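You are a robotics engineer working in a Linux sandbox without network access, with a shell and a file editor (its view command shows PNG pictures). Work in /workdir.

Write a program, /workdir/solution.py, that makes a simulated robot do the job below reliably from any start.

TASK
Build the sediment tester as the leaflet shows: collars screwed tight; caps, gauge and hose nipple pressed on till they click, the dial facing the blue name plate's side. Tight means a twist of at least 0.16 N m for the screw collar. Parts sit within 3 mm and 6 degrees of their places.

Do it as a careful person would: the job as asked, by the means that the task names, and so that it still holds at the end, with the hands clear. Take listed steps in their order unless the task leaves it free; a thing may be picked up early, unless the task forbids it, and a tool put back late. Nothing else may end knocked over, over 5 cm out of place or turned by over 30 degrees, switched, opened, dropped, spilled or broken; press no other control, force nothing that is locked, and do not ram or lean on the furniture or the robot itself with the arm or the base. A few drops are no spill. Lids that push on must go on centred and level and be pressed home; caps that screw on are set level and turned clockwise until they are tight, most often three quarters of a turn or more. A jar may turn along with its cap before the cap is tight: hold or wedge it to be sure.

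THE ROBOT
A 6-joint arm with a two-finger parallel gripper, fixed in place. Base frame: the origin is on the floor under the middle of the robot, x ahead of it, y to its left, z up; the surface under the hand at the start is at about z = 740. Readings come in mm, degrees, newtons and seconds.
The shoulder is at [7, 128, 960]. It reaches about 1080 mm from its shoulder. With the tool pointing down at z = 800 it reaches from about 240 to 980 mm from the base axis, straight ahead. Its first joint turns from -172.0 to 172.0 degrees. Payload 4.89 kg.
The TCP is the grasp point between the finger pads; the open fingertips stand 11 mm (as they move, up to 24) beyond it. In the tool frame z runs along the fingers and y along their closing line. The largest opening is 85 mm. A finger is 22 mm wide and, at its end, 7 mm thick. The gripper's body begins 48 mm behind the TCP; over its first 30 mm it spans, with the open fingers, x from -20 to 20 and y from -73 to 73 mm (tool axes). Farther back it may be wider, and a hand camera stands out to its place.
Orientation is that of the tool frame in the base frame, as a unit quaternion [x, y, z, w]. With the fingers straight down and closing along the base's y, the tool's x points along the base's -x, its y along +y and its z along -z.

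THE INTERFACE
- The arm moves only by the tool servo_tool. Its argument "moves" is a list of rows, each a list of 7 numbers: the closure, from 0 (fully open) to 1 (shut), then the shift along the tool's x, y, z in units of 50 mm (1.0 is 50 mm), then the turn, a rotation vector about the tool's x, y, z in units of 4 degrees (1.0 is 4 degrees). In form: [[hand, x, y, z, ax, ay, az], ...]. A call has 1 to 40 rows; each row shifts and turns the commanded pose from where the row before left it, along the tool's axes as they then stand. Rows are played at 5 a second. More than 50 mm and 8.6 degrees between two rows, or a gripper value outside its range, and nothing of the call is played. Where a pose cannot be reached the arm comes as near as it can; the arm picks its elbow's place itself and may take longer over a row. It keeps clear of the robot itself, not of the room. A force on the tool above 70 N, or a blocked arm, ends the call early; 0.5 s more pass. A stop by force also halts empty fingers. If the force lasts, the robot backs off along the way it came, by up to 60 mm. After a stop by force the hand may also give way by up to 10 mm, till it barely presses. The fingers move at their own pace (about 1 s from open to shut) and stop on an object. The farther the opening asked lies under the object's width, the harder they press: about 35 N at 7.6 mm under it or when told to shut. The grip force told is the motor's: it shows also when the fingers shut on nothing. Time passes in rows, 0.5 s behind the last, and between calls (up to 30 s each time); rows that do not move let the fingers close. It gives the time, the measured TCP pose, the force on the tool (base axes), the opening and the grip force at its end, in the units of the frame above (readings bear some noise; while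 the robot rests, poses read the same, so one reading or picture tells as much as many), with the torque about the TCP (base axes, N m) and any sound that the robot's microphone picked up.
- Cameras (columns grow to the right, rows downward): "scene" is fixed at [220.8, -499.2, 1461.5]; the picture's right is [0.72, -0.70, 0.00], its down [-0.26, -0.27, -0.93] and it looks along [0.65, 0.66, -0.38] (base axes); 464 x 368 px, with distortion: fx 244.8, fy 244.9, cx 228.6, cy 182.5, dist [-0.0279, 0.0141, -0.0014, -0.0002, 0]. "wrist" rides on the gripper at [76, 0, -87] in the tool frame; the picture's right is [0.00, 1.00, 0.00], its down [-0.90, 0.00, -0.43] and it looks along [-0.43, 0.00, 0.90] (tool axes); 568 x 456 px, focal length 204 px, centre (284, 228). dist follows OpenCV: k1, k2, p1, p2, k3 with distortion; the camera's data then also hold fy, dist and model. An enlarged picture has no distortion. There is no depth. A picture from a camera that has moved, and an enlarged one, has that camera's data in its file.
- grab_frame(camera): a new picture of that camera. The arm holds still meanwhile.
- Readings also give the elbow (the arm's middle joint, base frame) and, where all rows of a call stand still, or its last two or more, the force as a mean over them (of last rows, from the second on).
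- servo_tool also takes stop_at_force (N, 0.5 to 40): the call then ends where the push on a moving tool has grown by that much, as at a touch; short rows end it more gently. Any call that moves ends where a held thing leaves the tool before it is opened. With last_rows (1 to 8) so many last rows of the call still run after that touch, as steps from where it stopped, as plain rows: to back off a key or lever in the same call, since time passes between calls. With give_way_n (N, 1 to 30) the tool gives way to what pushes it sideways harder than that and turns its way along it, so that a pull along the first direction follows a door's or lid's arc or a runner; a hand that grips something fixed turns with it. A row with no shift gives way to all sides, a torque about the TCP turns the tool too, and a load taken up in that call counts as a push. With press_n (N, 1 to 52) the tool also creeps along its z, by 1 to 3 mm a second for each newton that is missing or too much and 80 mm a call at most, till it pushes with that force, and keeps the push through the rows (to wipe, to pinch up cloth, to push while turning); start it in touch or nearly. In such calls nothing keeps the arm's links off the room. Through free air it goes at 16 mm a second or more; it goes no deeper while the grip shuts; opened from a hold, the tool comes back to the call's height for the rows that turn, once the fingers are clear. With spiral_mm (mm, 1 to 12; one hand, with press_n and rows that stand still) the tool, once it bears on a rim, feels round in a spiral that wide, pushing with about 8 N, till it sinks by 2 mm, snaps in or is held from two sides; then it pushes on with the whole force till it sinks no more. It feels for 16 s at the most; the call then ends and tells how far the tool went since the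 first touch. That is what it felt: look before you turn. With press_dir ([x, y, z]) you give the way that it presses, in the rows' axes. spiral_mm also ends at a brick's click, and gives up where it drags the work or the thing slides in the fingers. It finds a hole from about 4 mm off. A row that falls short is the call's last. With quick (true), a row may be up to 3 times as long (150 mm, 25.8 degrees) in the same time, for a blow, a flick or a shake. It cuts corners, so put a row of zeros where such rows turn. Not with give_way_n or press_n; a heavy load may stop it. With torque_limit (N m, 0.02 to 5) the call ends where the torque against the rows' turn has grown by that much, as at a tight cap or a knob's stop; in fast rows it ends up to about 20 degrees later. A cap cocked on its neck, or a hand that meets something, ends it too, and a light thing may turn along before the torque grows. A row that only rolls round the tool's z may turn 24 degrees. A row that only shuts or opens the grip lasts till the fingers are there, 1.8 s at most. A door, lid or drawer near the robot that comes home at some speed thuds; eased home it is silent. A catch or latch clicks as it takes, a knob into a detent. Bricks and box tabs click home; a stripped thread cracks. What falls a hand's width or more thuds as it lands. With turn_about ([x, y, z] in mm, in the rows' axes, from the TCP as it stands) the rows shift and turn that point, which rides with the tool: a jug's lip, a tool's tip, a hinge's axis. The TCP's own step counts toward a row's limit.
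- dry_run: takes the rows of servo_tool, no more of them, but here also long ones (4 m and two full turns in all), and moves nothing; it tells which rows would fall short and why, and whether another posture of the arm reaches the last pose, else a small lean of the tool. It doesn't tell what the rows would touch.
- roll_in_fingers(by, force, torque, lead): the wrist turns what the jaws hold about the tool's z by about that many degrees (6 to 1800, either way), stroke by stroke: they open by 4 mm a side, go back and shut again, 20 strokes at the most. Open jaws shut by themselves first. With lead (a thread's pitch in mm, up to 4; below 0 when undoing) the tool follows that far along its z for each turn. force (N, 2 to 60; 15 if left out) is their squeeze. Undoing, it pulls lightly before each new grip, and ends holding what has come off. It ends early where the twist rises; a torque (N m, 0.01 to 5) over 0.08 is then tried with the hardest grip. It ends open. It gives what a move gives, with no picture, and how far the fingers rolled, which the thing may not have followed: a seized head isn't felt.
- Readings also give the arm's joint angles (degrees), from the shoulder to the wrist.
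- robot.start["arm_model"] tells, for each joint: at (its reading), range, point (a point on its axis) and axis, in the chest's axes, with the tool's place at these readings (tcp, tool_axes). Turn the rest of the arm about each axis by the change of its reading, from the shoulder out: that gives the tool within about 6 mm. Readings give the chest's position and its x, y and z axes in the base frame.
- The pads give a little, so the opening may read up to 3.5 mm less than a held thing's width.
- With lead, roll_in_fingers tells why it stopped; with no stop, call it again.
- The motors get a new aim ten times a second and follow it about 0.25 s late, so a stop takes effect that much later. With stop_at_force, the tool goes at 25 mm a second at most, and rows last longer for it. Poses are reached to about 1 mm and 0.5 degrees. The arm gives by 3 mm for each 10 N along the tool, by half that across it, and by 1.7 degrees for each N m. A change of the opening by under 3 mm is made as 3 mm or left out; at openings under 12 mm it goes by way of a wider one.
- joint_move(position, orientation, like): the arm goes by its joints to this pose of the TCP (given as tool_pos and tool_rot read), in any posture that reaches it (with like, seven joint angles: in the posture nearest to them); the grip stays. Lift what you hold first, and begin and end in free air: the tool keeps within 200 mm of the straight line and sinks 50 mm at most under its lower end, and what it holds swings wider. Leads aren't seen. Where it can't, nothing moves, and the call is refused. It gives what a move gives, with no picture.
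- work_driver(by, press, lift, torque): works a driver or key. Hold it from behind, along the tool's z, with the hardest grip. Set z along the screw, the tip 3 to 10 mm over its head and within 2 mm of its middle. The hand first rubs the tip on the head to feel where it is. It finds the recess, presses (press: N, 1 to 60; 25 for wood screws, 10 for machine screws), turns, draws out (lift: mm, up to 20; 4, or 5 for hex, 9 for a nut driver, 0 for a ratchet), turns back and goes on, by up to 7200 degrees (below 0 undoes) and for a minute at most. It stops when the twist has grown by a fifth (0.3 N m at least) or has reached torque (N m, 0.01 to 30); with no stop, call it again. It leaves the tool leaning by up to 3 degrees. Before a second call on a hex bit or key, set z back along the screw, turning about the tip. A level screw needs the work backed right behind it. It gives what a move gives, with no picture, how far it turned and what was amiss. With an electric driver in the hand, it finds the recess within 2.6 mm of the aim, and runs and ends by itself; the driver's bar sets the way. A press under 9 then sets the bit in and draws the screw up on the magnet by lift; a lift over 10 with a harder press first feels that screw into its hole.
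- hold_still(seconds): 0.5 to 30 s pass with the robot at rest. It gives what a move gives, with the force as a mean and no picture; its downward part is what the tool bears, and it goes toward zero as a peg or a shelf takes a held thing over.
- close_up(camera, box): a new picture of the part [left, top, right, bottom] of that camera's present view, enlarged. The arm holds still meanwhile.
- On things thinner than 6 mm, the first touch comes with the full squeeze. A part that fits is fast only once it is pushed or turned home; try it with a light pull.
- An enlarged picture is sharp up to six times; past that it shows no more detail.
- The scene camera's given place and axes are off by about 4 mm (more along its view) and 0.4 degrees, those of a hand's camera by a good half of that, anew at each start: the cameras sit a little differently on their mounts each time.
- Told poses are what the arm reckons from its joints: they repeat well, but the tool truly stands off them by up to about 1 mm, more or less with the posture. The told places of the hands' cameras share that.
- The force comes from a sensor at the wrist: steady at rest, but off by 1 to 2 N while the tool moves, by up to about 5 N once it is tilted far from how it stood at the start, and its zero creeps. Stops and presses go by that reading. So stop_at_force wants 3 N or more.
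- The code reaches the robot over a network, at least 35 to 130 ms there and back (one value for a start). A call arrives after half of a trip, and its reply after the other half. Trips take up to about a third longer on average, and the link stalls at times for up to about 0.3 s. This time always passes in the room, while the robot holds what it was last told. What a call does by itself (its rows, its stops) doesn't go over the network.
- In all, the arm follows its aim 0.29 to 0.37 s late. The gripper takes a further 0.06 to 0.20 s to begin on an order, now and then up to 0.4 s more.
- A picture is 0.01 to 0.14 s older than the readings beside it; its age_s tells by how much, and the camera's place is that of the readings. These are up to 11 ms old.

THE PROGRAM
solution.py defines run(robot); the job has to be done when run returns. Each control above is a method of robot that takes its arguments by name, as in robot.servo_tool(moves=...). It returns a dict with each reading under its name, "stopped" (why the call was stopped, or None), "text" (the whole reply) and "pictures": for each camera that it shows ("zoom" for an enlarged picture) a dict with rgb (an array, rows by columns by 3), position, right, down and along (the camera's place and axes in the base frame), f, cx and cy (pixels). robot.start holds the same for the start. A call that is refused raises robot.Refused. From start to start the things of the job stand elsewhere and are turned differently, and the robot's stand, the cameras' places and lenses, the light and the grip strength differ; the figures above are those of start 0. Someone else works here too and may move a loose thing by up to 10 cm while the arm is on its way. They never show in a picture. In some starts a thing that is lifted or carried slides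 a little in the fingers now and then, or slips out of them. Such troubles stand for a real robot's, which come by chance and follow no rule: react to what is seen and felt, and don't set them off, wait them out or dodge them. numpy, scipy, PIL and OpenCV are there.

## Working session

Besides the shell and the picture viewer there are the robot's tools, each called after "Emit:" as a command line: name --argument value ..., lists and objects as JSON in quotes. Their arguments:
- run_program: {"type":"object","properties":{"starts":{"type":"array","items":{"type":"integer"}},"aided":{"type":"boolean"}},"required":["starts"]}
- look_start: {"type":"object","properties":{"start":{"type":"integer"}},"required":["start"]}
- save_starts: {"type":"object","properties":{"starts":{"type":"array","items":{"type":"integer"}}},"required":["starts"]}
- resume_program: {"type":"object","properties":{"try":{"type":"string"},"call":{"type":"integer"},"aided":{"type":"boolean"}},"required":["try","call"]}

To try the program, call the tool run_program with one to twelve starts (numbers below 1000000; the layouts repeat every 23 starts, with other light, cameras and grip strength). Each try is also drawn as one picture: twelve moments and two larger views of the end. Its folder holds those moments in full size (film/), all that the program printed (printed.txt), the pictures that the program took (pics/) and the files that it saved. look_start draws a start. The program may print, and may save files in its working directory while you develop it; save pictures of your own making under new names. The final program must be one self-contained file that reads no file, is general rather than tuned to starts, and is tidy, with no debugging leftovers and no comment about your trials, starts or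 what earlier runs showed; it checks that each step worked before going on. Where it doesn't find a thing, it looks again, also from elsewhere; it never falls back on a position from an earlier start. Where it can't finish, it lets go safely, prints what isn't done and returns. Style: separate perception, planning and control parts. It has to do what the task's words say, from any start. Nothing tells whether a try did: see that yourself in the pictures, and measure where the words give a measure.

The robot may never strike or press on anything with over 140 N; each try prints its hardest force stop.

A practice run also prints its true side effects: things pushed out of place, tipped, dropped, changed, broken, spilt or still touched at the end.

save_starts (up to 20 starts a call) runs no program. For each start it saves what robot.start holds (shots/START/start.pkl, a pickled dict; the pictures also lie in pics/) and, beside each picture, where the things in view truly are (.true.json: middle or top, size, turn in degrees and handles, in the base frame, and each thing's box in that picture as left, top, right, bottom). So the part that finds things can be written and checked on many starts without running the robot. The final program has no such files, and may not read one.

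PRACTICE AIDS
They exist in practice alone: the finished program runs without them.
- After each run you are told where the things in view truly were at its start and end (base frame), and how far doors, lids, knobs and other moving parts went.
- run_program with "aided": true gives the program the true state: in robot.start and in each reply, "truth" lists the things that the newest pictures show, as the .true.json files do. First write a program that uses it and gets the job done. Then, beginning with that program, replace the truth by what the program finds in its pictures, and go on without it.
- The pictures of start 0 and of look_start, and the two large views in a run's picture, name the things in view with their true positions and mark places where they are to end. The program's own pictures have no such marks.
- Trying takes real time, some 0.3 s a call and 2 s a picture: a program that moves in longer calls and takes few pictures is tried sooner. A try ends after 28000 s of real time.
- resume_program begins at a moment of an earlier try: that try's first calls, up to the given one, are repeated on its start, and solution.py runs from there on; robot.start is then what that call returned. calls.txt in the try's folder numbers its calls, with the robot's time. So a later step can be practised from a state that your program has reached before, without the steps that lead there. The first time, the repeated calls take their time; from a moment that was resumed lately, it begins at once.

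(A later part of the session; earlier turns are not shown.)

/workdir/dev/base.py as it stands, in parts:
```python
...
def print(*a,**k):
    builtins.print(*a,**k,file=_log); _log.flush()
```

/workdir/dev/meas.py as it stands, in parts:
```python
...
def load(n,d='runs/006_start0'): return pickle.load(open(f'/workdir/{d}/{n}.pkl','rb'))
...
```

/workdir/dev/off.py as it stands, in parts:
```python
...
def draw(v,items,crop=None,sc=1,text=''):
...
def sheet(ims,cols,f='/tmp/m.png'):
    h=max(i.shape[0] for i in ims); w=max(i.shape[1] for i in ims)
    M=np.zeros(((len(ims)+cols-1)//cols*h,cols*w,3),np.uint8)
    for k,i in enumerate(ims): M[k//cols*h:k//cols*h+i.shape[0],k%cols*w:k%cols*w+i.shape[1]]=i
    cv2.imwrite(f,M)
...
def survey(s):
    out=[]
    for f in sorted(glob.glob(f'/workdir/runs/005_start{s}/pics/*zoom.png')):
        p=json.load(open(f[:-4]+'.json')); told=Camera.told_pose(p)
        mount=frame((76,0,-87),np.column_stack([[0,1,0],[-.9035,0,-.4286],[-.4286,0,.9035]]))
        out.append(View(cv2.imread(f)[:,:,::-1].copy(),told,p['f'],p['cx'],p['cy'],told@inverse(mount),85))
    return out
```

```bash
cd /workdir && cat src/20_fit.py src/30_search.py
```

```text
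# =============================================================================
# Perception
# =============================================================================

class View:
    """One picture with its camera's pose (x right, y down, z along the view)."""

    def __init__(self, rgb, pose, f, cx, cy, tool=None, opening=85.0):
        self.rgb, self.pose, self.f = rgb, pose, f
        self.centre = np.array([cx, cy]) - 0.5
        self.tool, self.opening = tool, opening
        self.eye = pose[:3, 3]
        self.size = np.array(rgb.shape[1::-1])
        self.smooth = cv2.GaussianBlur(rgb.astype(np.float32), (0, 0), 0.9)
        self._slopes = {}

    def project(self, points):
        local = carry(inverse(self.pose), points)
        return self.f * local[..., :2] / np.maximum(local[..., 2:], 1.0) + self.centre

    def rays(self, pixels):
        xy = (np.asarray(pixels, float) - self.centre) / self.f
        return np.concatenate([xy, np.ones_like(xy[..., :1])], -1) @ self.pose[:3, :3].T

    def at_height(self, pixels, z):
        rays = self.rays(pixels)
        return self.eye + rays * (z - self.eye[2]) / np.minimum(rays[..., 2:], -1e-3)

    def scale(self, point):
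        """Pixels to the millimetre at a point."""
        return self.f / max((point - self.eye) @ self.pose[:3, 2], 1.0)

    def shows(self, pixels, border=2):
        return ((pixels >= border) & (pixels <= self.size - 1 - border)).all(-1)

    def sample(self, pixels, image=None):
        pixels = np.asarray(pixels, np.float32)
        grid = pixels if pixels.ndim == 3 else pixels[None]
        values = cv2.remap(self.smooth if image is None else image, grid[..., 0], grid[..., 1], cv2.INTER_LINEAR,
                           borderMode=cv2.BORDER_REPLICATE)
        return values if pixels.ndim == 3 else values[0]

    def slopes(self, blur):
        """Brightness slopes of the three colours along x and y, on a square-root scale."""
        if blur not in self._slopes:
            tone = cv2.GaussianBlur(np.sqrt(self.rgb.astype(np.float32) + 10) * 22, (0, 0), blur)
            self._slopes[blur] = [cv2.Sobel(tone, cv2.CV_32F, dx, 1 - dx, scale=blur / 8) for dx in (1, 0)]
        return self._slopes[blur]

    def edge_strength(self, pixels, normals, blur):
        """How much of an edge runs across the normals at the pixels (a grid of rows by columns)."""
        gx, gy = (self.sample(pixels, g) for g in self.slopes(blur))
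        nx, ny = normals[:, None, 0:1], normals[:, None, 1:2]
        across = np.sqrt(((gx * nx + gy * ny) ** 2).mean(-1))
        along = np.sqrt(((gy * nx - gx * ny) ** 2).mean(-1))
        return np.maximum(across - along, 0)

    def behind_hand(self, points):
        """Which points the gripper hides."""
        if self.tool is None:
            return np.zeros(points.shape[:-1], bool)
        to_tool = inverse(self.tool)
        eye, local = carry(to_tool, self.eye), carry(to_tool, points)
        hidden = np.zeros(local.shape[:-1], bool)
        for low, high in hand_boxes(self.opening):
            with np.errstate(divide="ignore", invalid="ignore"):
                t0, t1 = (low - eye) / (local - eye), (high - eye) / (local - eye)
            enter, leave = np.minimum(t0, t1).max(-1), np.maximum(t0, t1).min(-1)
            hidden |= (enter < leave) & (enter < 1) & (leave > 0)
        return hidden


class Fit:
    """A model's pose in pictures; support is the share of its edges that the pictures bear out."""

    def __init__(self, pose, support, dots=0):
        self.pose, self.support, self.dots = pose, support, dots


RAY_STEPS = np.concatenate([np.arange(0.7, 12, 0.7), np.arange(12, 90, 1.8)])


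def visible_edges(view, model, pose, blockers=()):
    """Model-frame points of the edges that the view shows, with their normals in the picture."""
    eye = carry(inverse(pose), view.eye)
    spacing = float(np.clip(7 / view.scale(pose[:3, 3]), 0.6, 4))
    points, tangents = model.edges(eye, spacing)
    world = carry(pose, points)
    keep = view.shows(view.project(world), 4) & ~view.behind_hand(world)
    points, tangents = points[keep], tangents[keep]
    sight = points[:, None] + RAY_STEPS[:, None] * unit(eye - points)[:, None]
    hidden = model.contains(sight).any(1)
    for other, other_pose in blockers:
        hidden |= other.contains(carry(inverse(other_pose) @ pose, sight)).any(1)
    points, tangents = points[~hidden], tangents[~hidden]
    along = unit(view.project(carry(pose, points + 0.1 * tangents)) - view.project(carry(pose, points)))
    return points, along[:, ::-1] * [-1, 1]


def match_edges(view, pixels, normals, reach):
    """Offset along each normal to the likeliest edge within reach, and that edge's strength."""
    offsets = np.linspace(-reach - 1, reach + 1, int(4 * min(reach + 1, 12)) + 1)
    blur = 1.0 if reach < 8 else 1.8
    strength = view.edge_strength(pixels[:, None] + offsets[:, None] * normals[:, None], normals, blur)
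    before, middle, after = strength[:, :-2], strength[:, 1:-1], strength[:, 2:]
    merit = np.where((middle >= before) & (middle > after), middle ** 0.5 * np.exp(-(offsets[1:-1] / reach) ** 2), 0)
    best = merit.argmax(1)
    before, middle, after = (a[np.arange(len(best)), best] for a in (before, middle, after))
    fraction = np.clip(0.5 * (after - before) / np.maximum(2 * middle - before - after, 1e-6), -0.5, 0.5)
    return offsets[1:-1][best] + fraction * (offsets[1] - offsets[0]), np.where(merit.max(1) > 0, middle, 0)


def find_dots(view, scale):
    """Centres of the dark specks that have the size of a screen's holes."""
    grey = view.smooth.mean(2)
    size = 2 * int(1.4 * scale) + 3
    around = cv2.morphologyEx(grey, cv2.MORPH_CLOSE, cv2.getStructuringElement(cv2.MORPH_ELLIPSE, (size, size)))
    depth = (around - grey) / (around + 10)
    _, _, stats, centres = cv2.connectedComponentsWithStats((depth > (0.3 if scale > 2.5 else 0.15)).astype(np.uint8))
    area, extent = stats[1:, 4] / scale ** 2, stats[1:, 2:4].max(1) / scale
    return centres[1:][(area > 0.35) & (area < 5.5) & (extent < 3.4)]


def match_dots(view, model, pose, dots):
    """Each dot with the nearest point of the model's rings: points, picture normals and offsets."""
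    to_model = inverse(pose)
    eye, rays = carry(to_model, view.eye), view.rays(dots) @ to_model[:3, :3].T
    height = model.dots[0, 1]
    if eye[2] < height + 10 or not len(dots):
        return np.zeros((0, 3)), np.zeros((0, 2)), np.zeros(0)
    spots = (eye + rays * (height - eye[2]) / rays[:, 2:]) * [1, 1, 0]
    gaps = np.abs(np.linalg.norm(spots, axis=1)[:, None] - model.dots[:, 0])
    keep = gaps.min(1) < 1.6
    outward = unit(spots[keep])
    points = outward * model.dots[gaps.argmin(1)[keep], :1] + height * Z
    pixels = view.project(carry(pose, points))
    normals = unit(view.project(carry(pose, points + 0.1 * np.cross(Z, outward))) - pixels)[:, ::-1] * [-1, 1]
    return points, normals, ((dots[keep] - pixels) * normals).sum(1)


def slide_to_edges(view, model, pose, reach, blockers=(), normal=None, steps=14):
    """The pose, slid across the view (or in the plane with this normal) to where its edges fit best, and its merit."""
    points, normals = visible_edges(view, model, pose, blockers)
    if len(points) < 10:
        return pose, 0.0
    pick = slice(None, None, max(1, len(points) // 130))
    world, normals = carry(pose, points[pick]), normals[pick]
    plane = with_axis((0, 0, 0), pose[:3, 3] - view.eye if normal is None else normal)
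    pixel = 1 / view.scale(pose[:3, 3])
    step = max(reach / steps, pixel)
    ticks = np.arange(-int(reach / step), int(reach / step) + 1) * step
    shifts = (ticks[:, None, None] * plane[:3, 0] + ticks[:, None] * plane[:3, 1]).reshape(-1, 3)
    blur = 1.0 if step < 1.8 * pixel else 1.8 if step < 3.5 * pixel else 3.0
    pixels = view.project(world[:, None] + shifts)
    strength = view.edge_strength(pixels, normals, blur) * view.shows(pixels)
    merit = (strength / (strength + 4)).mean(0)
    return shifted(pose, shifts[merit.argmax()]), float(merit.max())


def fit_model(views, model, pose, spread, axes=None, blockers=(), reach=1.2, anchor=None, pivot=(0, 0, 0)):
    """Pulls the model's edges onto those of the pictures.

    spread tells how far the model may shift (mm) and turn (degrees, about the pivot) from the anchor
    pose along and about the given axes; reach is how far (mm) edges are looked for at first.
    """
    axes = np.eye(3) if axes is None else axes[:3, :3]
    anchor = pose if anchor is None else anchor
    stiffness = 1 / np.concatenate([spread[:3], np.radians(spread[3:])]) ** 2
    dots = [find_dots(v, v.scale(pose[:3, 3])) if len(model.dots) else None for v in views]
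    borne, total, dot_count = 0, 0, 0
    for share in (1, 0.7, 0.45, 0.25, 0, 0):
        centre = carry(pose, pivot)
        rows, gaps, weights, widths = [], [], [], []
        borne, total, dot_count = 0, 0, 0
        for view, specks in zip(views, dots):
            span = max(2.0, share * reach * view.scale(centre))
            points, normals = visible_edges(view, model, pose, blockers)
            if len(points) < 5:
                continue
            gap, strength = match_edges(view, view.project(carry(pose, points)), normals, span)
            weight = np.clip((strength - 0.5) / 4, 0, 1)
            borne, total = borne + int(((strength > 0.9) & (np.abs(gap) < 1.5)).sum()), total + len(gap)
            if specks is not None:
                more, more_normals, more_gap = match_dots(view, model, pose, specks)
                points, normals = np.vstack([points, more]), np.vstack([normals, more_normals])
                gap, weight = np.concatenate([gap, more_gap]), np.concatenate([weight, np.full(len(more), 4.0)])
                dot_count += int((np.abs(more_gap) < max(1.0, 0.3 * view.scale(centre))).sum())
            world = carry(pose, points)
            pixels = view.project(world)
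            pull = np.stack([((view.project(world + 0.01 * a) - pixels) * normals).sum(1) * 100 for a in np.eye(3)], 1)
            rows.append(np.hstack([pull @ axes, np.cross(world - centre, pull) @ axes]))
            gaps.append(gap)
            weights.append(weight)
            widths.append(np.full(len(gap), max(0.6, span / 3)))
        if not rows:
            break
        rows, gaps, weights, widths = np.vstack(rows), *map(np.concatenate, (gaps, weights, widths))
        drift = np.concatenate([(centre - carry(anchor, pivot)) @ axes,
                                Rotation.from_matrix(pose[:3, :3] @ anchor[:3, :3].T).as_rotvec() @ axes])
        step = np.zeros(6)
        for _ in range(6):
            w = weights / (1 + ((gaps - rows @ step) / widths) ** 2) / (8 * widths ** 2)
            step = np.linalg.solve(rows.T @ (w[:, None] * rows) + np.diag(stiffness), rows.T @ (w * gaps) - stiffness * drift)
        swing = frame(rotation=Rotation.from_rotvec(axes @ step[3:]).as_matrix())
        pose = frame(centre + axes @ step[:3]) @ swing @ frame(-centre) @ pose
    return Fit(pose, borne / max(total, 30), dot_count)


def camera_error(views, model, pose):
    """The error of the camera's told pose, from views of one upright thing; with the thing's place and the misfit."""
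    sights = []
    for view in views:
        fit = fit_model([view], model, slide_to_edges(view, model, pose, 9)[0], np.array([9, 9, 9, 0.01, 0.01, 0.01]))
        if fit.support > 0.6:
            sights.append((view.pose, carry(inverse(view.pose), fit.pose[:3, 3])))

    def error_of(x):
        return frame(x[:3], Rotation.from_rotvec(x[3:6], degrees=True).as_matrix())

    def misfits(x):
        gaps = [x[:3] / 3, x[3:6] / 0.3, x[9:] / 0.003]
        for camera, seen in sights:
            gap = carry(inverse(camera @ error_of(x)), pose[:3, 3] + x[6:9]) - seen * (1 + x[9])
            gaps.append(gap @ with_axis((0, 0, 0), seen)[:3, :3] / (0.12, 0.12, 0.45))
        return np.concatenate(gaps)

    if len(sights) < max(6, len(views) - 1):
        return np.eye(4), pose, np.inf
    found = least_squares(misfits, np.zeros(10), x_scale="jac")
    return error_of(found.x), shifted(pose, found.x[6:9]), float(np.sqrt(np.mean(found.fun ** 2)))


def edge_merit(view, model, pose, blockers=()):
    """How clearly the picture shows the model's edges, from 0 to 1."""
    points, normals = visible_edges(view, model, pose, blockers)
    if len(points) < 10:
        return 0.0
    gap, strength = match_edges(view, view.project(carry(pose, points)), normals, 2.0)
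    return float(np.mean(strength / (strength + 2) * np.exp(-(gap / 1.5) ** 2)))


def outline(view, points, margin=0.0):
    """The mask of the picture's part that a convex thing covers, with a margin in mm."""
    mask = np.zeros(view.rgb.shape[:2], np.uint8)
    if (carry(inverse(view.pose), points)[:, 2] > 20).all():
        hull = cv2.convexHull(np.round(view.project(points)).astype(np.int32))
        cv2.fillConvexPoly(mask, hull, 1)
        cv2.polylines(mask, [hull], True, 1, max(1, int(2 * margin * view.scale(points.mean(0)))))
    return mask > 0


def open_pixels(view):
    """The mask of the pixels that the hand does not cover."""
    grid = np.stack(np.meshgrid(*(np.arange(2, n, 4) for n in view.size)), -1)
    covered = cv2.dilate(view.behind_hand(view.eye + 300 * view.rays(grid)).astype(np.uint8), np.ones((5, 5), np.uint8))
    return cv2.resize(covered, tuple(int(n) for n in view.size), interpolation=cv2.INTER_NEAREST) == 0


def find_rectangles(view, length, width, z, count=3):
    """The likeliest poses of a rectangle that lies level at a height."""
    cell, side = 2.5, 480
    tone = cv2.GaussianBlur(np.sqrt(view.rgb.astype(np.float32).mean(2) + 10) * 22, (0, 0), 0.8)
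    tone[~open_pixels(view)] = np.nan
    centre = view.at_height(view.size / 2, z)
    lens = np.array([[view.f, 0, view.centre[0]], [0, view.f, view.centre[1]], [0, 0, 1]]) @ inverse(view.pose)[:3]
    halves = [int(round(size / cell / 2)) for size in (length, width)]
    found = []
    for yaw in range(0, 180, 2):
        plane = frame(centre) @ turn(Z, yaw) @ frame((-cell * side / 2, -cell * side / 2, 0))
        to_picture = lens @ plane[:, [0, 1, 3]] * [cell, cell, 1]
        level = cv2.warpPerspective(tone, to_picture, (side, side), flags=cv2.INTER_LINEAR | cv2.WARP_INVERSE_MAP,
                                    borderValue=np.nan)
        slopes = [np.nan_to_num(np.abs(cv2.Sobel(level, cv2.CV_32F, dx, 1 - dx, scale=1 / 8))) for dx in (1, 0)]
        merit = 1.0
        for axis in (0, 1):
            edge = np.maximum(slopes[axis] - 2 * slopes[1 - axis], 0)
            run = 2 * halves[1 - axis]
            edge = cv2.blur(edge / (edge + 2), (run, 1) if axis else (1, run)) + 0.02
            merit = merit * np.roll(edge, halves[axis], 1 - axis) * np.roll(edge, -halves[axis], 1 - axis)
        row, col = np.unravel_index(merit.argmax(), merit.shape)
        found.append((merit[row, col], plane @ frame((cell * col, cell * row, 0))))
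    poses = []
    for _, pose in sorted(found, key=lambda f: -f[0]):
        if len(poses) < count and all(norm(pose[:3, 3] - other[:3, 3]) > 15 for other in poses):
            poses.append(pose)
    return poses


def hues(rgb, grey):
    """Masks of the green, blue and amber ones among colours, given the picture's grey."""
    r, g, b = np.moveaxis((rgb + 6) / (grey + 6), -1, 0)
    return {"green": (g > 1.35 * r) & (g > 1.25 * b), "blue": (b > 1.55 * r) & (b > 1.15 * g),
            "amber": (r > 1.35 * b) & (g > 1.2 * b)}


def bench_grey(view):
    return np.median(view.smooth[open_pixels(view)][::7], 0)


LEVEL_FIT = np.array([8, 8, 0.5, 0.05, 0.05, 3])


def find_fixture(view, kind, bench):
    """A board or the manifold where the view shows it best, with the merit of the match."""
    plate = kind.blocks[0]
    top = 2 * plate.half[2]
    best, best_merit = None, 0.0
    for pose in find_rectangles(view, *(2 * plate.half[:2]), bench + top):
        pose = fit_model([view], kind.model, shifted(pose, -top * Z), LEVEL_FIT, reach=6).pose
        if kind is MANIFOLD:
            sides = [pose, pose @ turn(Z, 180)]
            colours = [view.sample(view.project(carry(side, NAME_PLATE))) + 6 for side in sides]
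            blue = [np.percentile(c[:, 2] / c[:, 0], 70) for c in colours]
            pose, plausible = sides[int(np.argmax(blue))], max(blue) > 1.12 * min(blue)
        else:
            rim = np.array([a + share * (b - a) for a, b in kind.model.lines[:4] for share in np.linspace(0.1, 0.9, 9)])
            inner, outer = (view.sample(view.project(carry(pose, rim * [k, k, 1]))).mean(1) for k in (0.95, 1.35))
            plausible = np.median(inner / outer) < 0.92
        merit = edge_merit(view, kind.model, pose)
        if plausible and merit > best_merit:
            best, best_merit = Thing(kind, pose), merit
    return best, best_merit


def find_fixtures(view, bench):
    """The boards and the manifold, as far as the view shows them clearly."""
    found = []
    for thing, merit in sorted((find_fixture(view, kind, bench) for kind in FIXTURES), key=lambda f: -f[1]):
        if merit > 0.48 and all(norm(thing.pose[:2, 3] - other.pose[:2, 3]) > 120 for other in found):
            found.append(thing)
    return found


def oddness(view, things):
    """How much each pixel stands out from the bench or board around it, and which pixels known things explain."""
    known = ~open_pixels(view)
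    bare, grounds = ~known, []
    for thing in things:
        skin = carry(thing.pose, thing.kind.model.skin)
        if thing.kind in (PAD_BOARD, FUNNEL_BOARD):
            top = skin[thing.kind.model.skin[:, 2] > 1]
            grounds.append(outline(view, top.mean(0) + 0.96 * (top - top.mean(0))))
            covered = outline(view, skin, 2)
            known, bare = known | (covered & ~grounds[-1]), bare & ~covered
        else:
            known |= outline(view, skin, 5)
    tone = np.clip(np.sqrt(view.smooth + 10) * 15, 0, 255).astype(np.uint8)
    scale = view.scale(view.at_height(view.size / 2, things[0].pose[2, 3]))
    contrast = np.zeros(tone.shape[:2], np.float32)
    for ground in [bare] + grounds:
        shown = ground & ~known
        if shown.any():
            filled = np.where(shown[..., None], tone, np.median(tone[shown], 0).astype(np.uint8))
            around = cv2.medianBlur(filled, 2 * int(min(50 * scale, 100)) + 1)
            contrast[shown] = cv2.absdiff(tone, around).max(2)[shown]
    slope = np.sqrt(sum(g ** 2 for g in view.slopes(1.0)).mean(2))
    odd = np.clip((contrast - 4) / 16, 0, 0.6) + np.clip((slope - 1.2) / 4, 0, 0.6)
    return odd * ~known, known


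def find_spots(view, things, bench):
    """Places in an overview where a small thing may lie, as (pixel, colour, strength), and places of bare bench."""
    odd, known = oddness(view, things)
    scale = view.scale(view.at_height(view.size / 2, bench))
    heap = cv2.GaussianBlur(odd.astype(np.float32), (0, 0), 11 * scale)
    peaks = np.argwhere((heap == cv2.dilate(heap, np.ones((int(25 * scale),) * 2, np.uint8))) & (heap > 0.1))[:, ::-1]
    grey = bench_grey(view)
    ring, disc = (np.array([r * heading(a) for r in radii for a in range(0, 360, 10)]) for radii in ((42, 50), (4, 9, 14, 19, 24)))
    spots = []
    for pixel in peaks:
        centre = view.at_height(pixel, bench + 12)
        if np.median(view.sample(view.project(centre + ring), odd.astype(np.float32))) < 0.2:
            shares = {name: mask.mean() for name, mask in hues(view.sample(view.project(centre + disc)), grey).items()}
            colour = max(shares, key=shares.get)
            spots.append((pixel.astype(float), colour if shares[colour] > 0.2 else None, float(heap[pixel[1], pixel[0]])))
    plain = (odd < 0.15) & ~known & (np.abs(view.smooth / grey - 1).max(2) < 0.22)
    room = cv2.distanceTransform(np.pad(plain, 1).astype(np.uint8), cv2.DIST_L2, 3)[1:-1, 1:-1]
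    stride = int(25 * scale)
    free = np.argwhere(room[::stride, ::stride] > 55 * scale)[:, ::-1] * stride
    return spots, view.at_height(free, bench)


def resting_poses(kind, ground, on_board):
    """The poses, over the origin, in which a part may lie on a top of that height."""
    rests = kind.rests + ([frame(kind.perch * Z)] if on_board and kind.perch is not None else [])
    return [frame(ground * Z) @ turn(Z, yaw) @ rest for rest in rests
            for yaw in range(0, 360, 360 if kind.is_round and abs(rest[2, 2]) > 0.999 else 20)]


def resting_spread(kind, pose):
    """How far a fit may move a part that rests in this pose."""
    tilt = 0.3 if abs(pose[2, 2]) > 0.999 else 2.0
    return np.array([8, 8, 0.5, tilt, tilt, 0.01 if kind.is_round and tilt < 1 else 15])


def identify(view, ray, kinds, grounds, blockers):
    """The part that best explains the picture near a ray (eye, direction), with the merit of the match."""
    eye, way = ray
    guesses = []
    for kind, (ground, on_board) in itertools.product(kinds, grounds):
        for pose in resting_poses(kind, ground, on_board):
            middle = carry(pose, kind.model.middle)
            pose = shifted(pose, eye + way * (middle[2] - eye[2]) / way[2] - middle)
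            guesses.append((*slide_to_edges(view, kind.model, pose, 0.2 * kind.model.span + 7, normal=Z, steps=9), kind))
    best, best_merit = None, 0.0
    for kind in kinds:
        for pose, _, _ in sorted((g for g in guesses if g[2] is kind), key=lambda g: -g[1])[:6]:
            fit = fit_model([view], kind.model, pose, resting_spread(kind, pose), blockers=blockers, reach=3,
                            pivot=kind.model.middle)
            merit = edge_merit(view, kind.model, fit.pose, blockers) + 0.3 * min(fit.dots / 61, 1)
            if merit > best_merit:
                best, best_merit = Thing(kind, fit.pose), merit
    return best, best_merit
```

```bash
cd /workdir && cat src/50_arm.py dev/debug.py dev/exp.py dev/off.py dev/sv.py; ls runs shots | head -80
```

```text
# =============================================================================
# Control
# =============================================================================

class Trouble(Exception):
    """A step did not work out."""


class Arm:
    """Moves the tool along paths given in the base frame and keeps the latest readings."""

    def __init__(self, robot):
        self.robot = robot
        self.closure = 0.0
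        self.note(robot.start)
        self.aim = self.pose.copy()

    def note(self, reply):
        self.reply = reply
        self.pose = frame(reply["tool_pos"], Rotation.from_quat(reply["tool_rot"]).as_matrix())
        self.opening = float(reply["grip_width"])
        self.joints = np.array(reply["joint angles"], float)[[0, 1, 3, 4, 5, 6]]
        self.force = np.array(reply.get("mean force", reply["wrist_force"]), float)
        return reply

    @property
    def position(self):
        return self.pose[:3, 3]

    @property
    def clicked(self):
        return "click" in self.reply["text"].lower()

    def rows_along(self, path, step, swing):
        """Rows that lead through the path's poses, each with the aim that it leaves."""
        rows, aim = [], self.aim
        for goal in path:
            start, spin = aim, rotation_between(aim, goal)
            count = max(1, int(np.ceil(max(norm(goal[:3, 3] - start[:3, 3]) / step, norm(spin) / swing) - 1e-6)))
            for i in range(1, count + 1):
                next_pose = blend(start, goal, i / count)
                shift = np.round(carry(inverse(aim), next_pose[:3, 3]), 1)
                spin = np.round(rotation_between(aim, next_pose), 1)
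                aim = aim @ frame(shift, Rotation.from_rotvec(spin, degrees=True).as_matrix())
                rows.append(([self.closure, *map(float, shift / 50), *map(float, spin / 4)], aim))
        return rows

    def follow(self, path, step=40.0, swing=7.5, rest=1, **options):
        """Goes through the poses, step mm and swing degrees a row at most. Returns whether it got to the end."""
        rows = self.rows_along(path, step, swing)
        rows += [([self.closure] + [0.0] * 6, rows[-1][1])] * rest
        for first in range(0, len(rows), 40):
            batch = rows[first:first + 40]
            reply = self.note(self.robot.servo_tool(moves=[row for row, _ in batch], **options))
            self.aim = batch[-1][1]
            if reply["stopped"] or "out of reach" in reply["text"] or "press_n" in options:
                self.aim = self.pose.copy()
                return False
        return True

    def grip(self, opening):
        self.closure = float(np.clip(1 - opening / 85.0, 0, 1))
        self.note(self.robot.servo_tool(moves=[[self.closure] + [0.0] * 6] * 2))

    def rest(self, seconds=0.5):
        self.note(self.robot.hold_still(seconds=seconds))

    def settle(self, goal, point, tolerance=0.2):
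        """Sets the tool down on its goal again and again till the tool-frame point lies right sideways."""
        misses = []
        for attempt in range(14):
            miss = carry(self.pose, point) - carry(goal, point)
            if norm(miss[:2]) < tolerance * (1 + 0.08 * attempt) and abs(miss[2]) < 0.8:
                return
            misses.append(carry(self.pose, point) - carry(self.aim, point))
            aim = shifted(goal, -np.sum(misses, 0) / (len(misses) + 0.5))
            if not self.follow([shifted(aim, 2 * heading(137 * attempt) + 2 * Z), aim], rest=0):
                return

    def touch(self, shift, force=4.0, step=1.2):
        """Moves slowly by the shift. Returns whether something stopped the tool on the way."""
        return not self.follow([shifted(self.aim, shift)], step=step, stop_at_force=force)

    def press(self, force, rows=8, **options):
        """Pushes straight down with a force."""
        down = [float(c) for c in -self.aim[2, :3]]
        self.follow([self.aim], rest=rows - 1, press_n=force, press_dir=down, **options)


class Camera:
    """The wrist camera, with the error of its told pose taken out."""

    def __init__(self, robot, arm):
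        self.robot, self.arm = robot, arm
        picture = robot.start["pictures"]["wrist"]
        self.f, self.centre = picture["f"], np.array([picture["cx"], picture["cy"]])
        self.size = np.array(picture["rgb"].shape[1::-1], float)
        self.mount = inverse(arm.pose) @ self.told_pose(picture)
        self.sightings = 1
        self.error = np.eye(4)

    @staticmethod
    def told_pose(picture):
        axes = np.column_stack([picture["right"], picture["down"], picture["along"]])
        return frame(picture["position"], Rotation.from_matrix(axes).as_matrix())

    def view(self, point=None, width=None):
        """A new picture: the whole view, or one enlarged to show so many mm around a point."""
        if point is None:
            picture = self.robot.grab_frame(camera="wrist")["pictures"]["wrist"]
        else:
            local = carry(inverse(self.arm.pose @ self.mount @ self.error), point)
            depth = max(local[2], 20.0)
            off_axis = np.hypot(1, norm(local[:2]) / depth)
            half = self.size / 2 / np.clip(self.size[1] * depth / (self.f * width * off_axis), 1, 6)
            middle = np.clip(self.centre + self.f * local[:2] / depth, half, self.size - half)
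            box = [float(c) for c in (*(middle - half), *(middle + half))]
            picture = self.robot.close_up(camera="wrist", box=box)["pictures"]["zoom"]
        told = self.told_pose(picture)
        self.sightings += 1
        self.mount = blend(self.mount, inverse(self.arm.pose) @ told, 1 / self.sightings)
        pose = placed(told, (told[:3, 3] + carry(self.arm.pose, self.mount[:3, 3])) / 2)
        return View(picture["rgb"], pose @ self.error, picture["f"], picture["cx"], picture["cy"],
                    pose @ inverse(self.mount), self.arm.opening)

    def tool_for(self, point, distance, yaw, lean=0.0, slant=0.0):
        """The tool pose that has a point so far from the camera, slant degrees from the tool's z toward the fingers."""
        tool = tool_down((0, 0, 0), yaw, lean)
        sight = np.array([-np.sin(np.radians(slant)), 0, np.cos(np.radians(slant))])
        return placed(tool, point - carry(tool, self.mount[:3, 3] + distance * sight))


# ---- development hooks ----
import pickle, os, builtins, time
_log = open('log.txt', 'a')
np.set_printoptions(precision=2, suppress=True, linewidth=170)
def log(*a):
    builtins.print(*a, file=_log); _log.flush()
_KEYS = ('t','tool_pos','tool_rot','wrist_force','wrist_torque','grip_width','finger_force','joint angles','elbow',"joints allow a turn about the tool's z of",'chest position','chest axes','mean force')
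_calls = [0]; _views = [0]
_note = Arm.note
def _n(self, r):
    _note(self, r)
    extra = [l[:150] for l in r['text'].split('\n') if l.split(':')[0] not in _KEYS]
    log('   #%d t%.0f' % (_calls[0], r['t']), self.position, 'F', np.round(self.force, 1), 'Tz', r['wrist_torque'][2], 'w', r['grip_width'], r['finger_force'], *extra)
    return r
Arm.note = _n
_view = Camera.view
def _v(self, *a, **k):
    v = _view(self, *a, **k); _views[0] += 1; v.id = _views[0]
    os.makedirs('v', exist_ok=True)
    pickle.dump(dict(png=cv2.imencode('.png', v.rgb)[1], pose=v.pose, f=v.f, c=v.centre + .5, tool=v.tool, w=v.opening, error=self.error, call=_calls[0]), open('v/%03d.pkl' % v.id, 'wb'))
    log('   view', v.id)
    return v
Camera.view = _v
class Spy:
    def __init__(s, r): s._r = r
    def __getattr__(s, n):
        f = getattr(s._r, n)
        if n in ('start', 'Refused'): return f
        def g(**k):
            _calls[0] += 1
            return f(**k)
        return g
def scene_zoom(robot, P, k, name):
    s = robot._scene if hasattr(robot, '_scene') else None
def truth(robot, name):
    return [t for t in robot.start.get('truth', []) if t['name'] == name]

E0=np.array([[0.999995, -0.003204, 0.000723, 0.089233], [0.003209, 0.999972, -0.006817, -1.189532], [-0.000701, 0.006819, 0.999977, 1.766632], [0.0, 0.0, 0.0, 1.0]])
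UP=np.array([3,3,2,.01,.01,.01])
def setup(robot):
    global arm,cam,R,M
    R=Spy(robot); arm=Arm(R)
    if 'wrist' not in robot.start['pictures']:
        robot.start['pictures']=robot.grab_frame(camera='wrist')['pictures']
    cam=Camera(R,arm); cam.error=E0
    if arm.opening<84: arm.closure=1.0 if arm.reply['finger_force']>5 else 1-arm.opening/85
    M=frame((603.2,293.4,741.2))@turn(Z,58.94)
def over(g,z=990):
    arm.follow([placed(arm.aim,[*arm.position[:2],max(z,arm.position[2])]),placed(g,[*g[:2,3],max(z,g[2,3])]),g],rest=2)
def locate(m,T,yaw,h=0,width=70,spread=UP,blockers=()):
    c=carry(T,[0,0,h]); vs=[]
    for k,(d,sl) in enumerate(((150,0),(160,35))):
        g=cam.tool_for(c,d,yaw,0,sl)
        if k==0: over(g)
        else: arm.follow([g],rest=2)
        vs.append(cam.view(c,width))
    T,_=slide_to_edges(vs[0],m,T,6,normal=Z)
    f=fit_model(vs,m,T,spread,blockers=blockers); log('LOC',f.pose[:3,3],f.pose[:3,2],f.support); return f.pose
def pick(m,T,yaw,w,tipz,ask=None,extra=14):
    g=tool_down(carry(T,[0,0,tipz])+Z*fingertip(w),yaw)
    arm.grip(w+extra)
    over(shifted(g,30*Z),900); arm.follow([shifted(g,5*Z)],step=15); arm.settle(g,np.array([0,0,20.]),.3)
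    arm.grip(0 if ask is None else ask); log('GRIP',arm.opening)
    H=inverse(arm.pose)@T
    arm.follow([shifted(arm.aim,20*Z)],step=8,rest=0); arm.follow([shifted(arm.aim,60*Z)])
    return inhand(m,H)
def inhand(m,H,h=0):
    T=arm.pose@H; v=cam.view(carry(T,m.skin.mean(0)),np.ptp(m.skin,axis=0).max()*1.3+10); T=v.tool@H
    f=fit_model([v],m,T,np.array([2,.5,1.5,1,4,.01]),axes=arm.pose)
    H2=inverse(v.tool)@f.pose; log('HAND',H[:3,3],'->',H2[:3,3],H2[:3,2],f.support); return H2
def tool_for(H,P,yaw):
    g=tool_down((0,0,0),yaw); a=(g@H)[:3,2]
    g=frame(rotation=Rotation.align_vectors([Z],[a])[0].as_matrix())@g
    return placed(g,P-carry(g,H[:3,3]))
def put(m,H,P,yaw,above,below=3,force=4):
    g=tool_for(H,P,yaw); over(shifted(g,(above+25)*Z),1010)
    H=inhand(m,H); g=tool_for(H,P,yaw)
    arm.follow([shifted(g,(above+2)*Z)],step=12); arm.settle(shifted(g,above*Z),H[:3,3])
    t=arm.touch(-(above+below)*Z,force); log('PUT',t,carry(arm.pose,H[:3,3])-P); return H
def letgo(w,up=50):
    arm.grip(w); arm.follow([shifted(arm.aim,up*Z)],step=20)
import sys,glob,pickle,json
G={}
exec(compile(''.join(open(f).read() for f in sorted(glob.glob('/workdir/src/*.py'))),'solution','exec'),G)
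globals().update(G)
np.set_printoptions(precision=2,suppress=True,linewidth=150)
def oldview(n,d='runs/006_start0',dt=(1.5,-.8,3.1)):
    p=pickle.load(open(f'/workdir/{d}/{n}.pkl','rb')); t,R=p['tool']
    return View(p['rgb'],frame(p['position']+R@np.array(dt),np.column_stack([p['right'],p['down'],p['along']])),p['f'],p['cx'],p['cy'],frame(t,R),p['w'])
def draw(v,items,crop=None,sc=1,text=''):
    im=(255*(v.rgb[:,:,::-1]/255.)**.7).astype(np.uint8).copy()
    if sc!=1: im=cv2.resize(im,None,fx=sc,fy=sc,interpolation=cv2.INTER_CUBIC if sc>1 else cv2.INTER_AREA)
    for m,T in items:
        P,_=visible_edges(v,m,T)
        for u in (v.project(carry(T,P))+.5)*sc-.5:
            cv2.circle(im,tuple(np.round(u*8).astype(int)),6,(0,0,255),-1,cv2.LINE_AA,3)
    if text: cv2.putText(im,text,(3,13),0,.45,(0,255,255))
    return im
def sheet(ims,cols,f='/tmp/m.png'):
    h=max(i.shape[0] for i in ims); w=max(i.shape[1] for i in ims)
    M=np.zeros(((len(ims)+cols-1)//cols*h,cols*w,3),np.uint8)
    for k,i in enumerate(ims): M[k//cols*h:k//cols*h+i.shape[0],k%cols*w:k%cols*w+i.shape[1]]=i
    cv2.imwrite(f,M)
def rv(run,i,error=None):
    d=pickle.load(open((glob.glob('/workdir/runs/%s*'%run)[0])+'/v/%03d.pkl'%i,'rb'))
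    pose=d['pose'] if error is None else d['pose']@inverse(d['error'])@error
    v=View(cv2.imdecode(d['png'],1),pose,d['f'],*d['c'],d['tool'],d['w']); v.error=d['error']; v.id=i; return v
def survey(s):
    out=[]
    for f in sorted(glob.glob(f'/workdir/runs/005_start{s}/pics/*zoom.png')):
        p=json.load(open(f[:-4]+'.json')); told=Camera.told_pose(p)
        mount=frame((76,0,-87),np.column_stack([[0,1,0],[-.9035,0,-.4286],[-.4286,0,.9035]]))
        out.append(View(cv2.imread(f)[:,:,::-1].copy(),told,p['f'],p['cx'],p['cy'],told@inverse(mount),85))
    return out
import sys; sys.path.insert(0,'/workdir/dev')
from off import *
run=sys.argv[1]; sc=float(sys.argv[2]); cols=int(sys.argv[3])
ids=[]
for a in sys.argv[4:]:
    ids+= list(range(int(a.split('-')[0]),int(a.split('-')[1])+1)) if '-' in a else [int(a)]
sheet([draw(rv(run,i),[],sc=sc,text=str(i)) for i in ids],cols)
runs:
002_start1
004_start0
005_start0
005_start1
005_start10
005_start11
005_start2
005_start3
005_start4
005_start5
005_start6
005_start7
005_start8
005_start9
006_start0
007_start0
008_start3
009_start3
010_start3
011_start0
012_start0
013_start0
014_start0
015_start0
016_start0
017_start0
018_start0
019_start0
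020_start0

shots:
0
1
10
11
12
13
14
15
16
17
18
19
2
20
21
22
3
4
5
6
7
8
9
```

View /workdir/start0/pics/000_wrist.png

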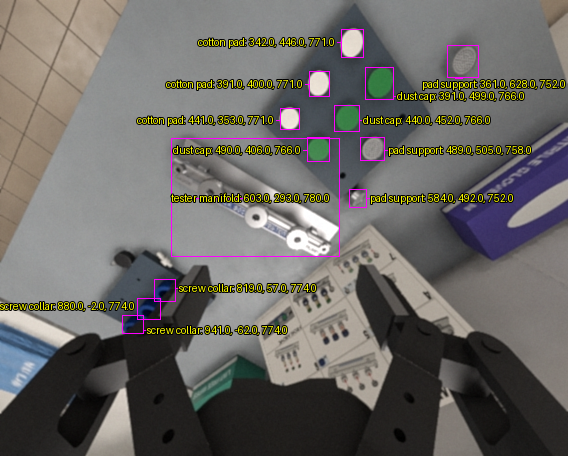

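View /workdir/start0/pics/000_scene.png

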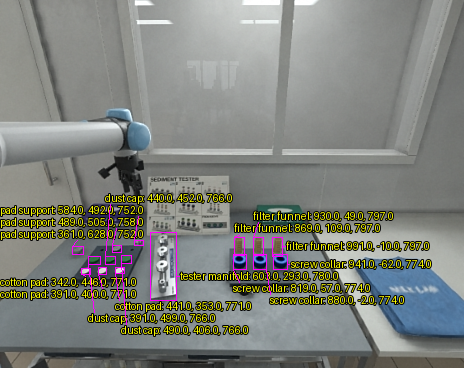

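```bash
cd /workdir && ls shots/0 shots/0/pics; python3 - <<'E'
import json,glob
d=json.load(open(glob.glob('shots/0/pics/*scene.true.json')[0]))
for t in (d if isinstance(d,list) else d.get('things',d)): print(t)
E
cat runs/020_start0/calls.txt | tail -5; ls runs/020_start0
```

```text
shots/0:
pics
start.pkl

shots/0/pics:
000_scene.json
000_scene.png
000_scene.true.json
000_wrist.json
000_wrist.png
000_wrist.true.json
{'name': 'tester manifold', 'centre': [603.0, 293.0, 780.0], 'size': [360.0, 90.0, 80.0], 'yaw': 59.0, 'tilt': 0, 'foot_top_z': [740.0, 820.0], 'box': [150, 232, 176, 300]}
{'name': 'pad support', 'centre': [361.0, 628.0, 752.0], 'size': [38.0, 38.0, 24.0], 'yaw': 85.0, 'tilt': 0, 'foot_top_z': [740.0, 764.0], 'box': [72, 246, 83, 254]}
{'name': 'cotton pad', 'centre': [342.0, 446.0, 771.0], 'size': [32.0, 32.0, 2.0], 'yaw': -43.0, 'tilt': 0, 'foot_top_z': [770.0, 772.0], 'box': [81, 268, 90, 274]}
{'name': 'filter funnel', 'centre': [869.0, 109.0, 797.0], 'size': [44.0, 44.0, 75.0], 'yaw': -44.0, 'tilt': 0, 'foot_top_z': [760.0, 835.0], 'box': [234, 237, 244, 255]}
{'name': 'pad support', 'centre': [489.0, 505.0, 758.0], 'size': [38.0, 38.0, 24.0], 'yaw': -43.0, 'tilt': 0, 'foot_top_z': [746.0, 770.0], 'box': [112, 245, 121, 252]}
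{'name': 'cotton pad', 'centre': [391.0, 400.0, 771.0], 'size': [32.0, 32.0, 2.0], 'yaw': -43.0, 'tilt': 0, 'foot_top_z': [770.0, 772.0], 'box': [98, 267, 106, 274]}
{'name': 'filter funnel', 'centre': [930.0, 49.0, 797.0], 'size': [44.0, 44.0, 75.0], 'yaw': -44.0, 'tilt': 0, 'foot_top_z': [760.0, 835.0], 'box': [253, 237, 263, 255]}
{'name': 'pad support', 'centre': [584.0, 492.0, 752.0], 'size': [38.0, 38.0, 24.0], 'yaw': 77.0, 'tilt': 45, 'foot_top_z': [727.0, 777.0], 'box': [134, 240, 143, 245]}
{'name': 'cotton pad', 'centre': [441.0, 353.0, 771.0], 'size': [32.0, 32.0, 2.0], 'yaw': -43.0, 'tilt': 0, 'foot_top_z': [770.0, 772.0], 'box': [115, 267, 124, 273]}
{'name': 'filter funnel', 'centre': [991.0, -10.0, 797.0], 'size': [44.0, 44.0, 75.0], 'yaw': -44.0, 'tilt': 0, 'foot_top_z': [760.0, 835.0], 'box': [272, 237, 282, 256]}
{'name': 'screw collar', 'centre': [819.0, 57.0, 774.0], 'size': [56.0, 56.0, 28.0], 'yaw': -44.0, 'tilt': 0, 'foot_top_z': [760.0, 787.0], 'box': [233, 254, 246, 269]}
{'name': 'dust cap', 'centre': [391.0, 499.0, 766.0], 'size': [40.0, 40.0, 12.0], 'yaw': -43.0, 'tilt': 0, 'foot_top_z': [760.0, 772.0], 'box': [88, 256, 100, 264]}
{'name': 'screw collar', 'centre': [880.0, -2.0, 774.0], 'size': [56.0, 56.0, 28.0], 'yaw': -44.0, 'tilt': 0, 'foot_top_z': [760.0, 787.0], 'box': [253, 254, 266, 269]}
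{'name': 'dust cap', 'centre': [440.0, 452.0, 766.0], 'size': [40.0, 40.0, 12.0], 'yaw': -43.0, 'tilt': 0, 'foot_top_z': [760.0, 772.0], 'box': [105, 256, 115, 264]}
{'name': 'screw collar', 'centre': [941.0, -62.0, 774.0], 'size': [56.0, 56.0, 28.0], 'yaw': -44.0, 'tilt': 0, 'foot_top_z': [760.0, 787.0], 'box': [273, 254, 287, 269]}
{'name': 'dust cap', 'centre': [490.0, 406.0, 766.0], 'size': [40.0, 40.0, 12.0], 'yaw': -43.0, 'tilt': 0, 'foot_top_z': [760.0, 772.0], 'box': [121, 255, 131, 263]}
348 542.5 s servo_tool
349 543.7 s servo_tool
350 545.9 s servo_tool
351 547.3 s servo_tool
352 547.3 s close_up
calls.txt
film
film.png
log.txt
pics
printed.txt
solution.py
v
```

```bash
cd /workdir && python3 - <<'E'
import sys; sys.path.insert(0,'dev')
from off import *
ims=[]
for s in (0,3,6,9):
    vs=survey(s); print(s,len(vs),[ (v.rgb.shape, round(v.f), v.eye) for v in vs])
    ims+= [draw(v,[],text=str(s)) for v in vs[:3]]
sheet(ims,3)
E
```

```text
0 3 [((456, 568, 3), 306, array([ 414.6,  427.4, 1167.1])), ((456, 568, 3), 306, array([ 550. ,  239.7, 1167.4])), ((456, 568, 3), 306, array([ 783. ,  -98.3, 1166.4]))]
3 3 [((456, 568, 3), 306, array([ 450.5,  539. , 1166.6])), ((456, 568, 3), 306, array([ 678.4,  242.1, 1168. ])), ((456, 568, 3), 306, array([ 836.1,   10.1, 1169.5]))]
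6 3 [((456, 568, 3), 306, array([ 433.3,  536.9, 1167.5])), ((456, 568, 3), 306, array([ 603.9,  319.4, 1167.4])), ((456, 568, 3), 306, array([ 848.9,    5.2, 1166.1]))]
9 3 [((456, 568, 3), 306, array([ 476. ,  435.5, 1166.6])), ((456, 568, 3), 306, array([ 657.6,  266.3, 1167.3])), ((456, 568, 3), 306, array([ 850.3,  -23.2, 1167. ]))]
```

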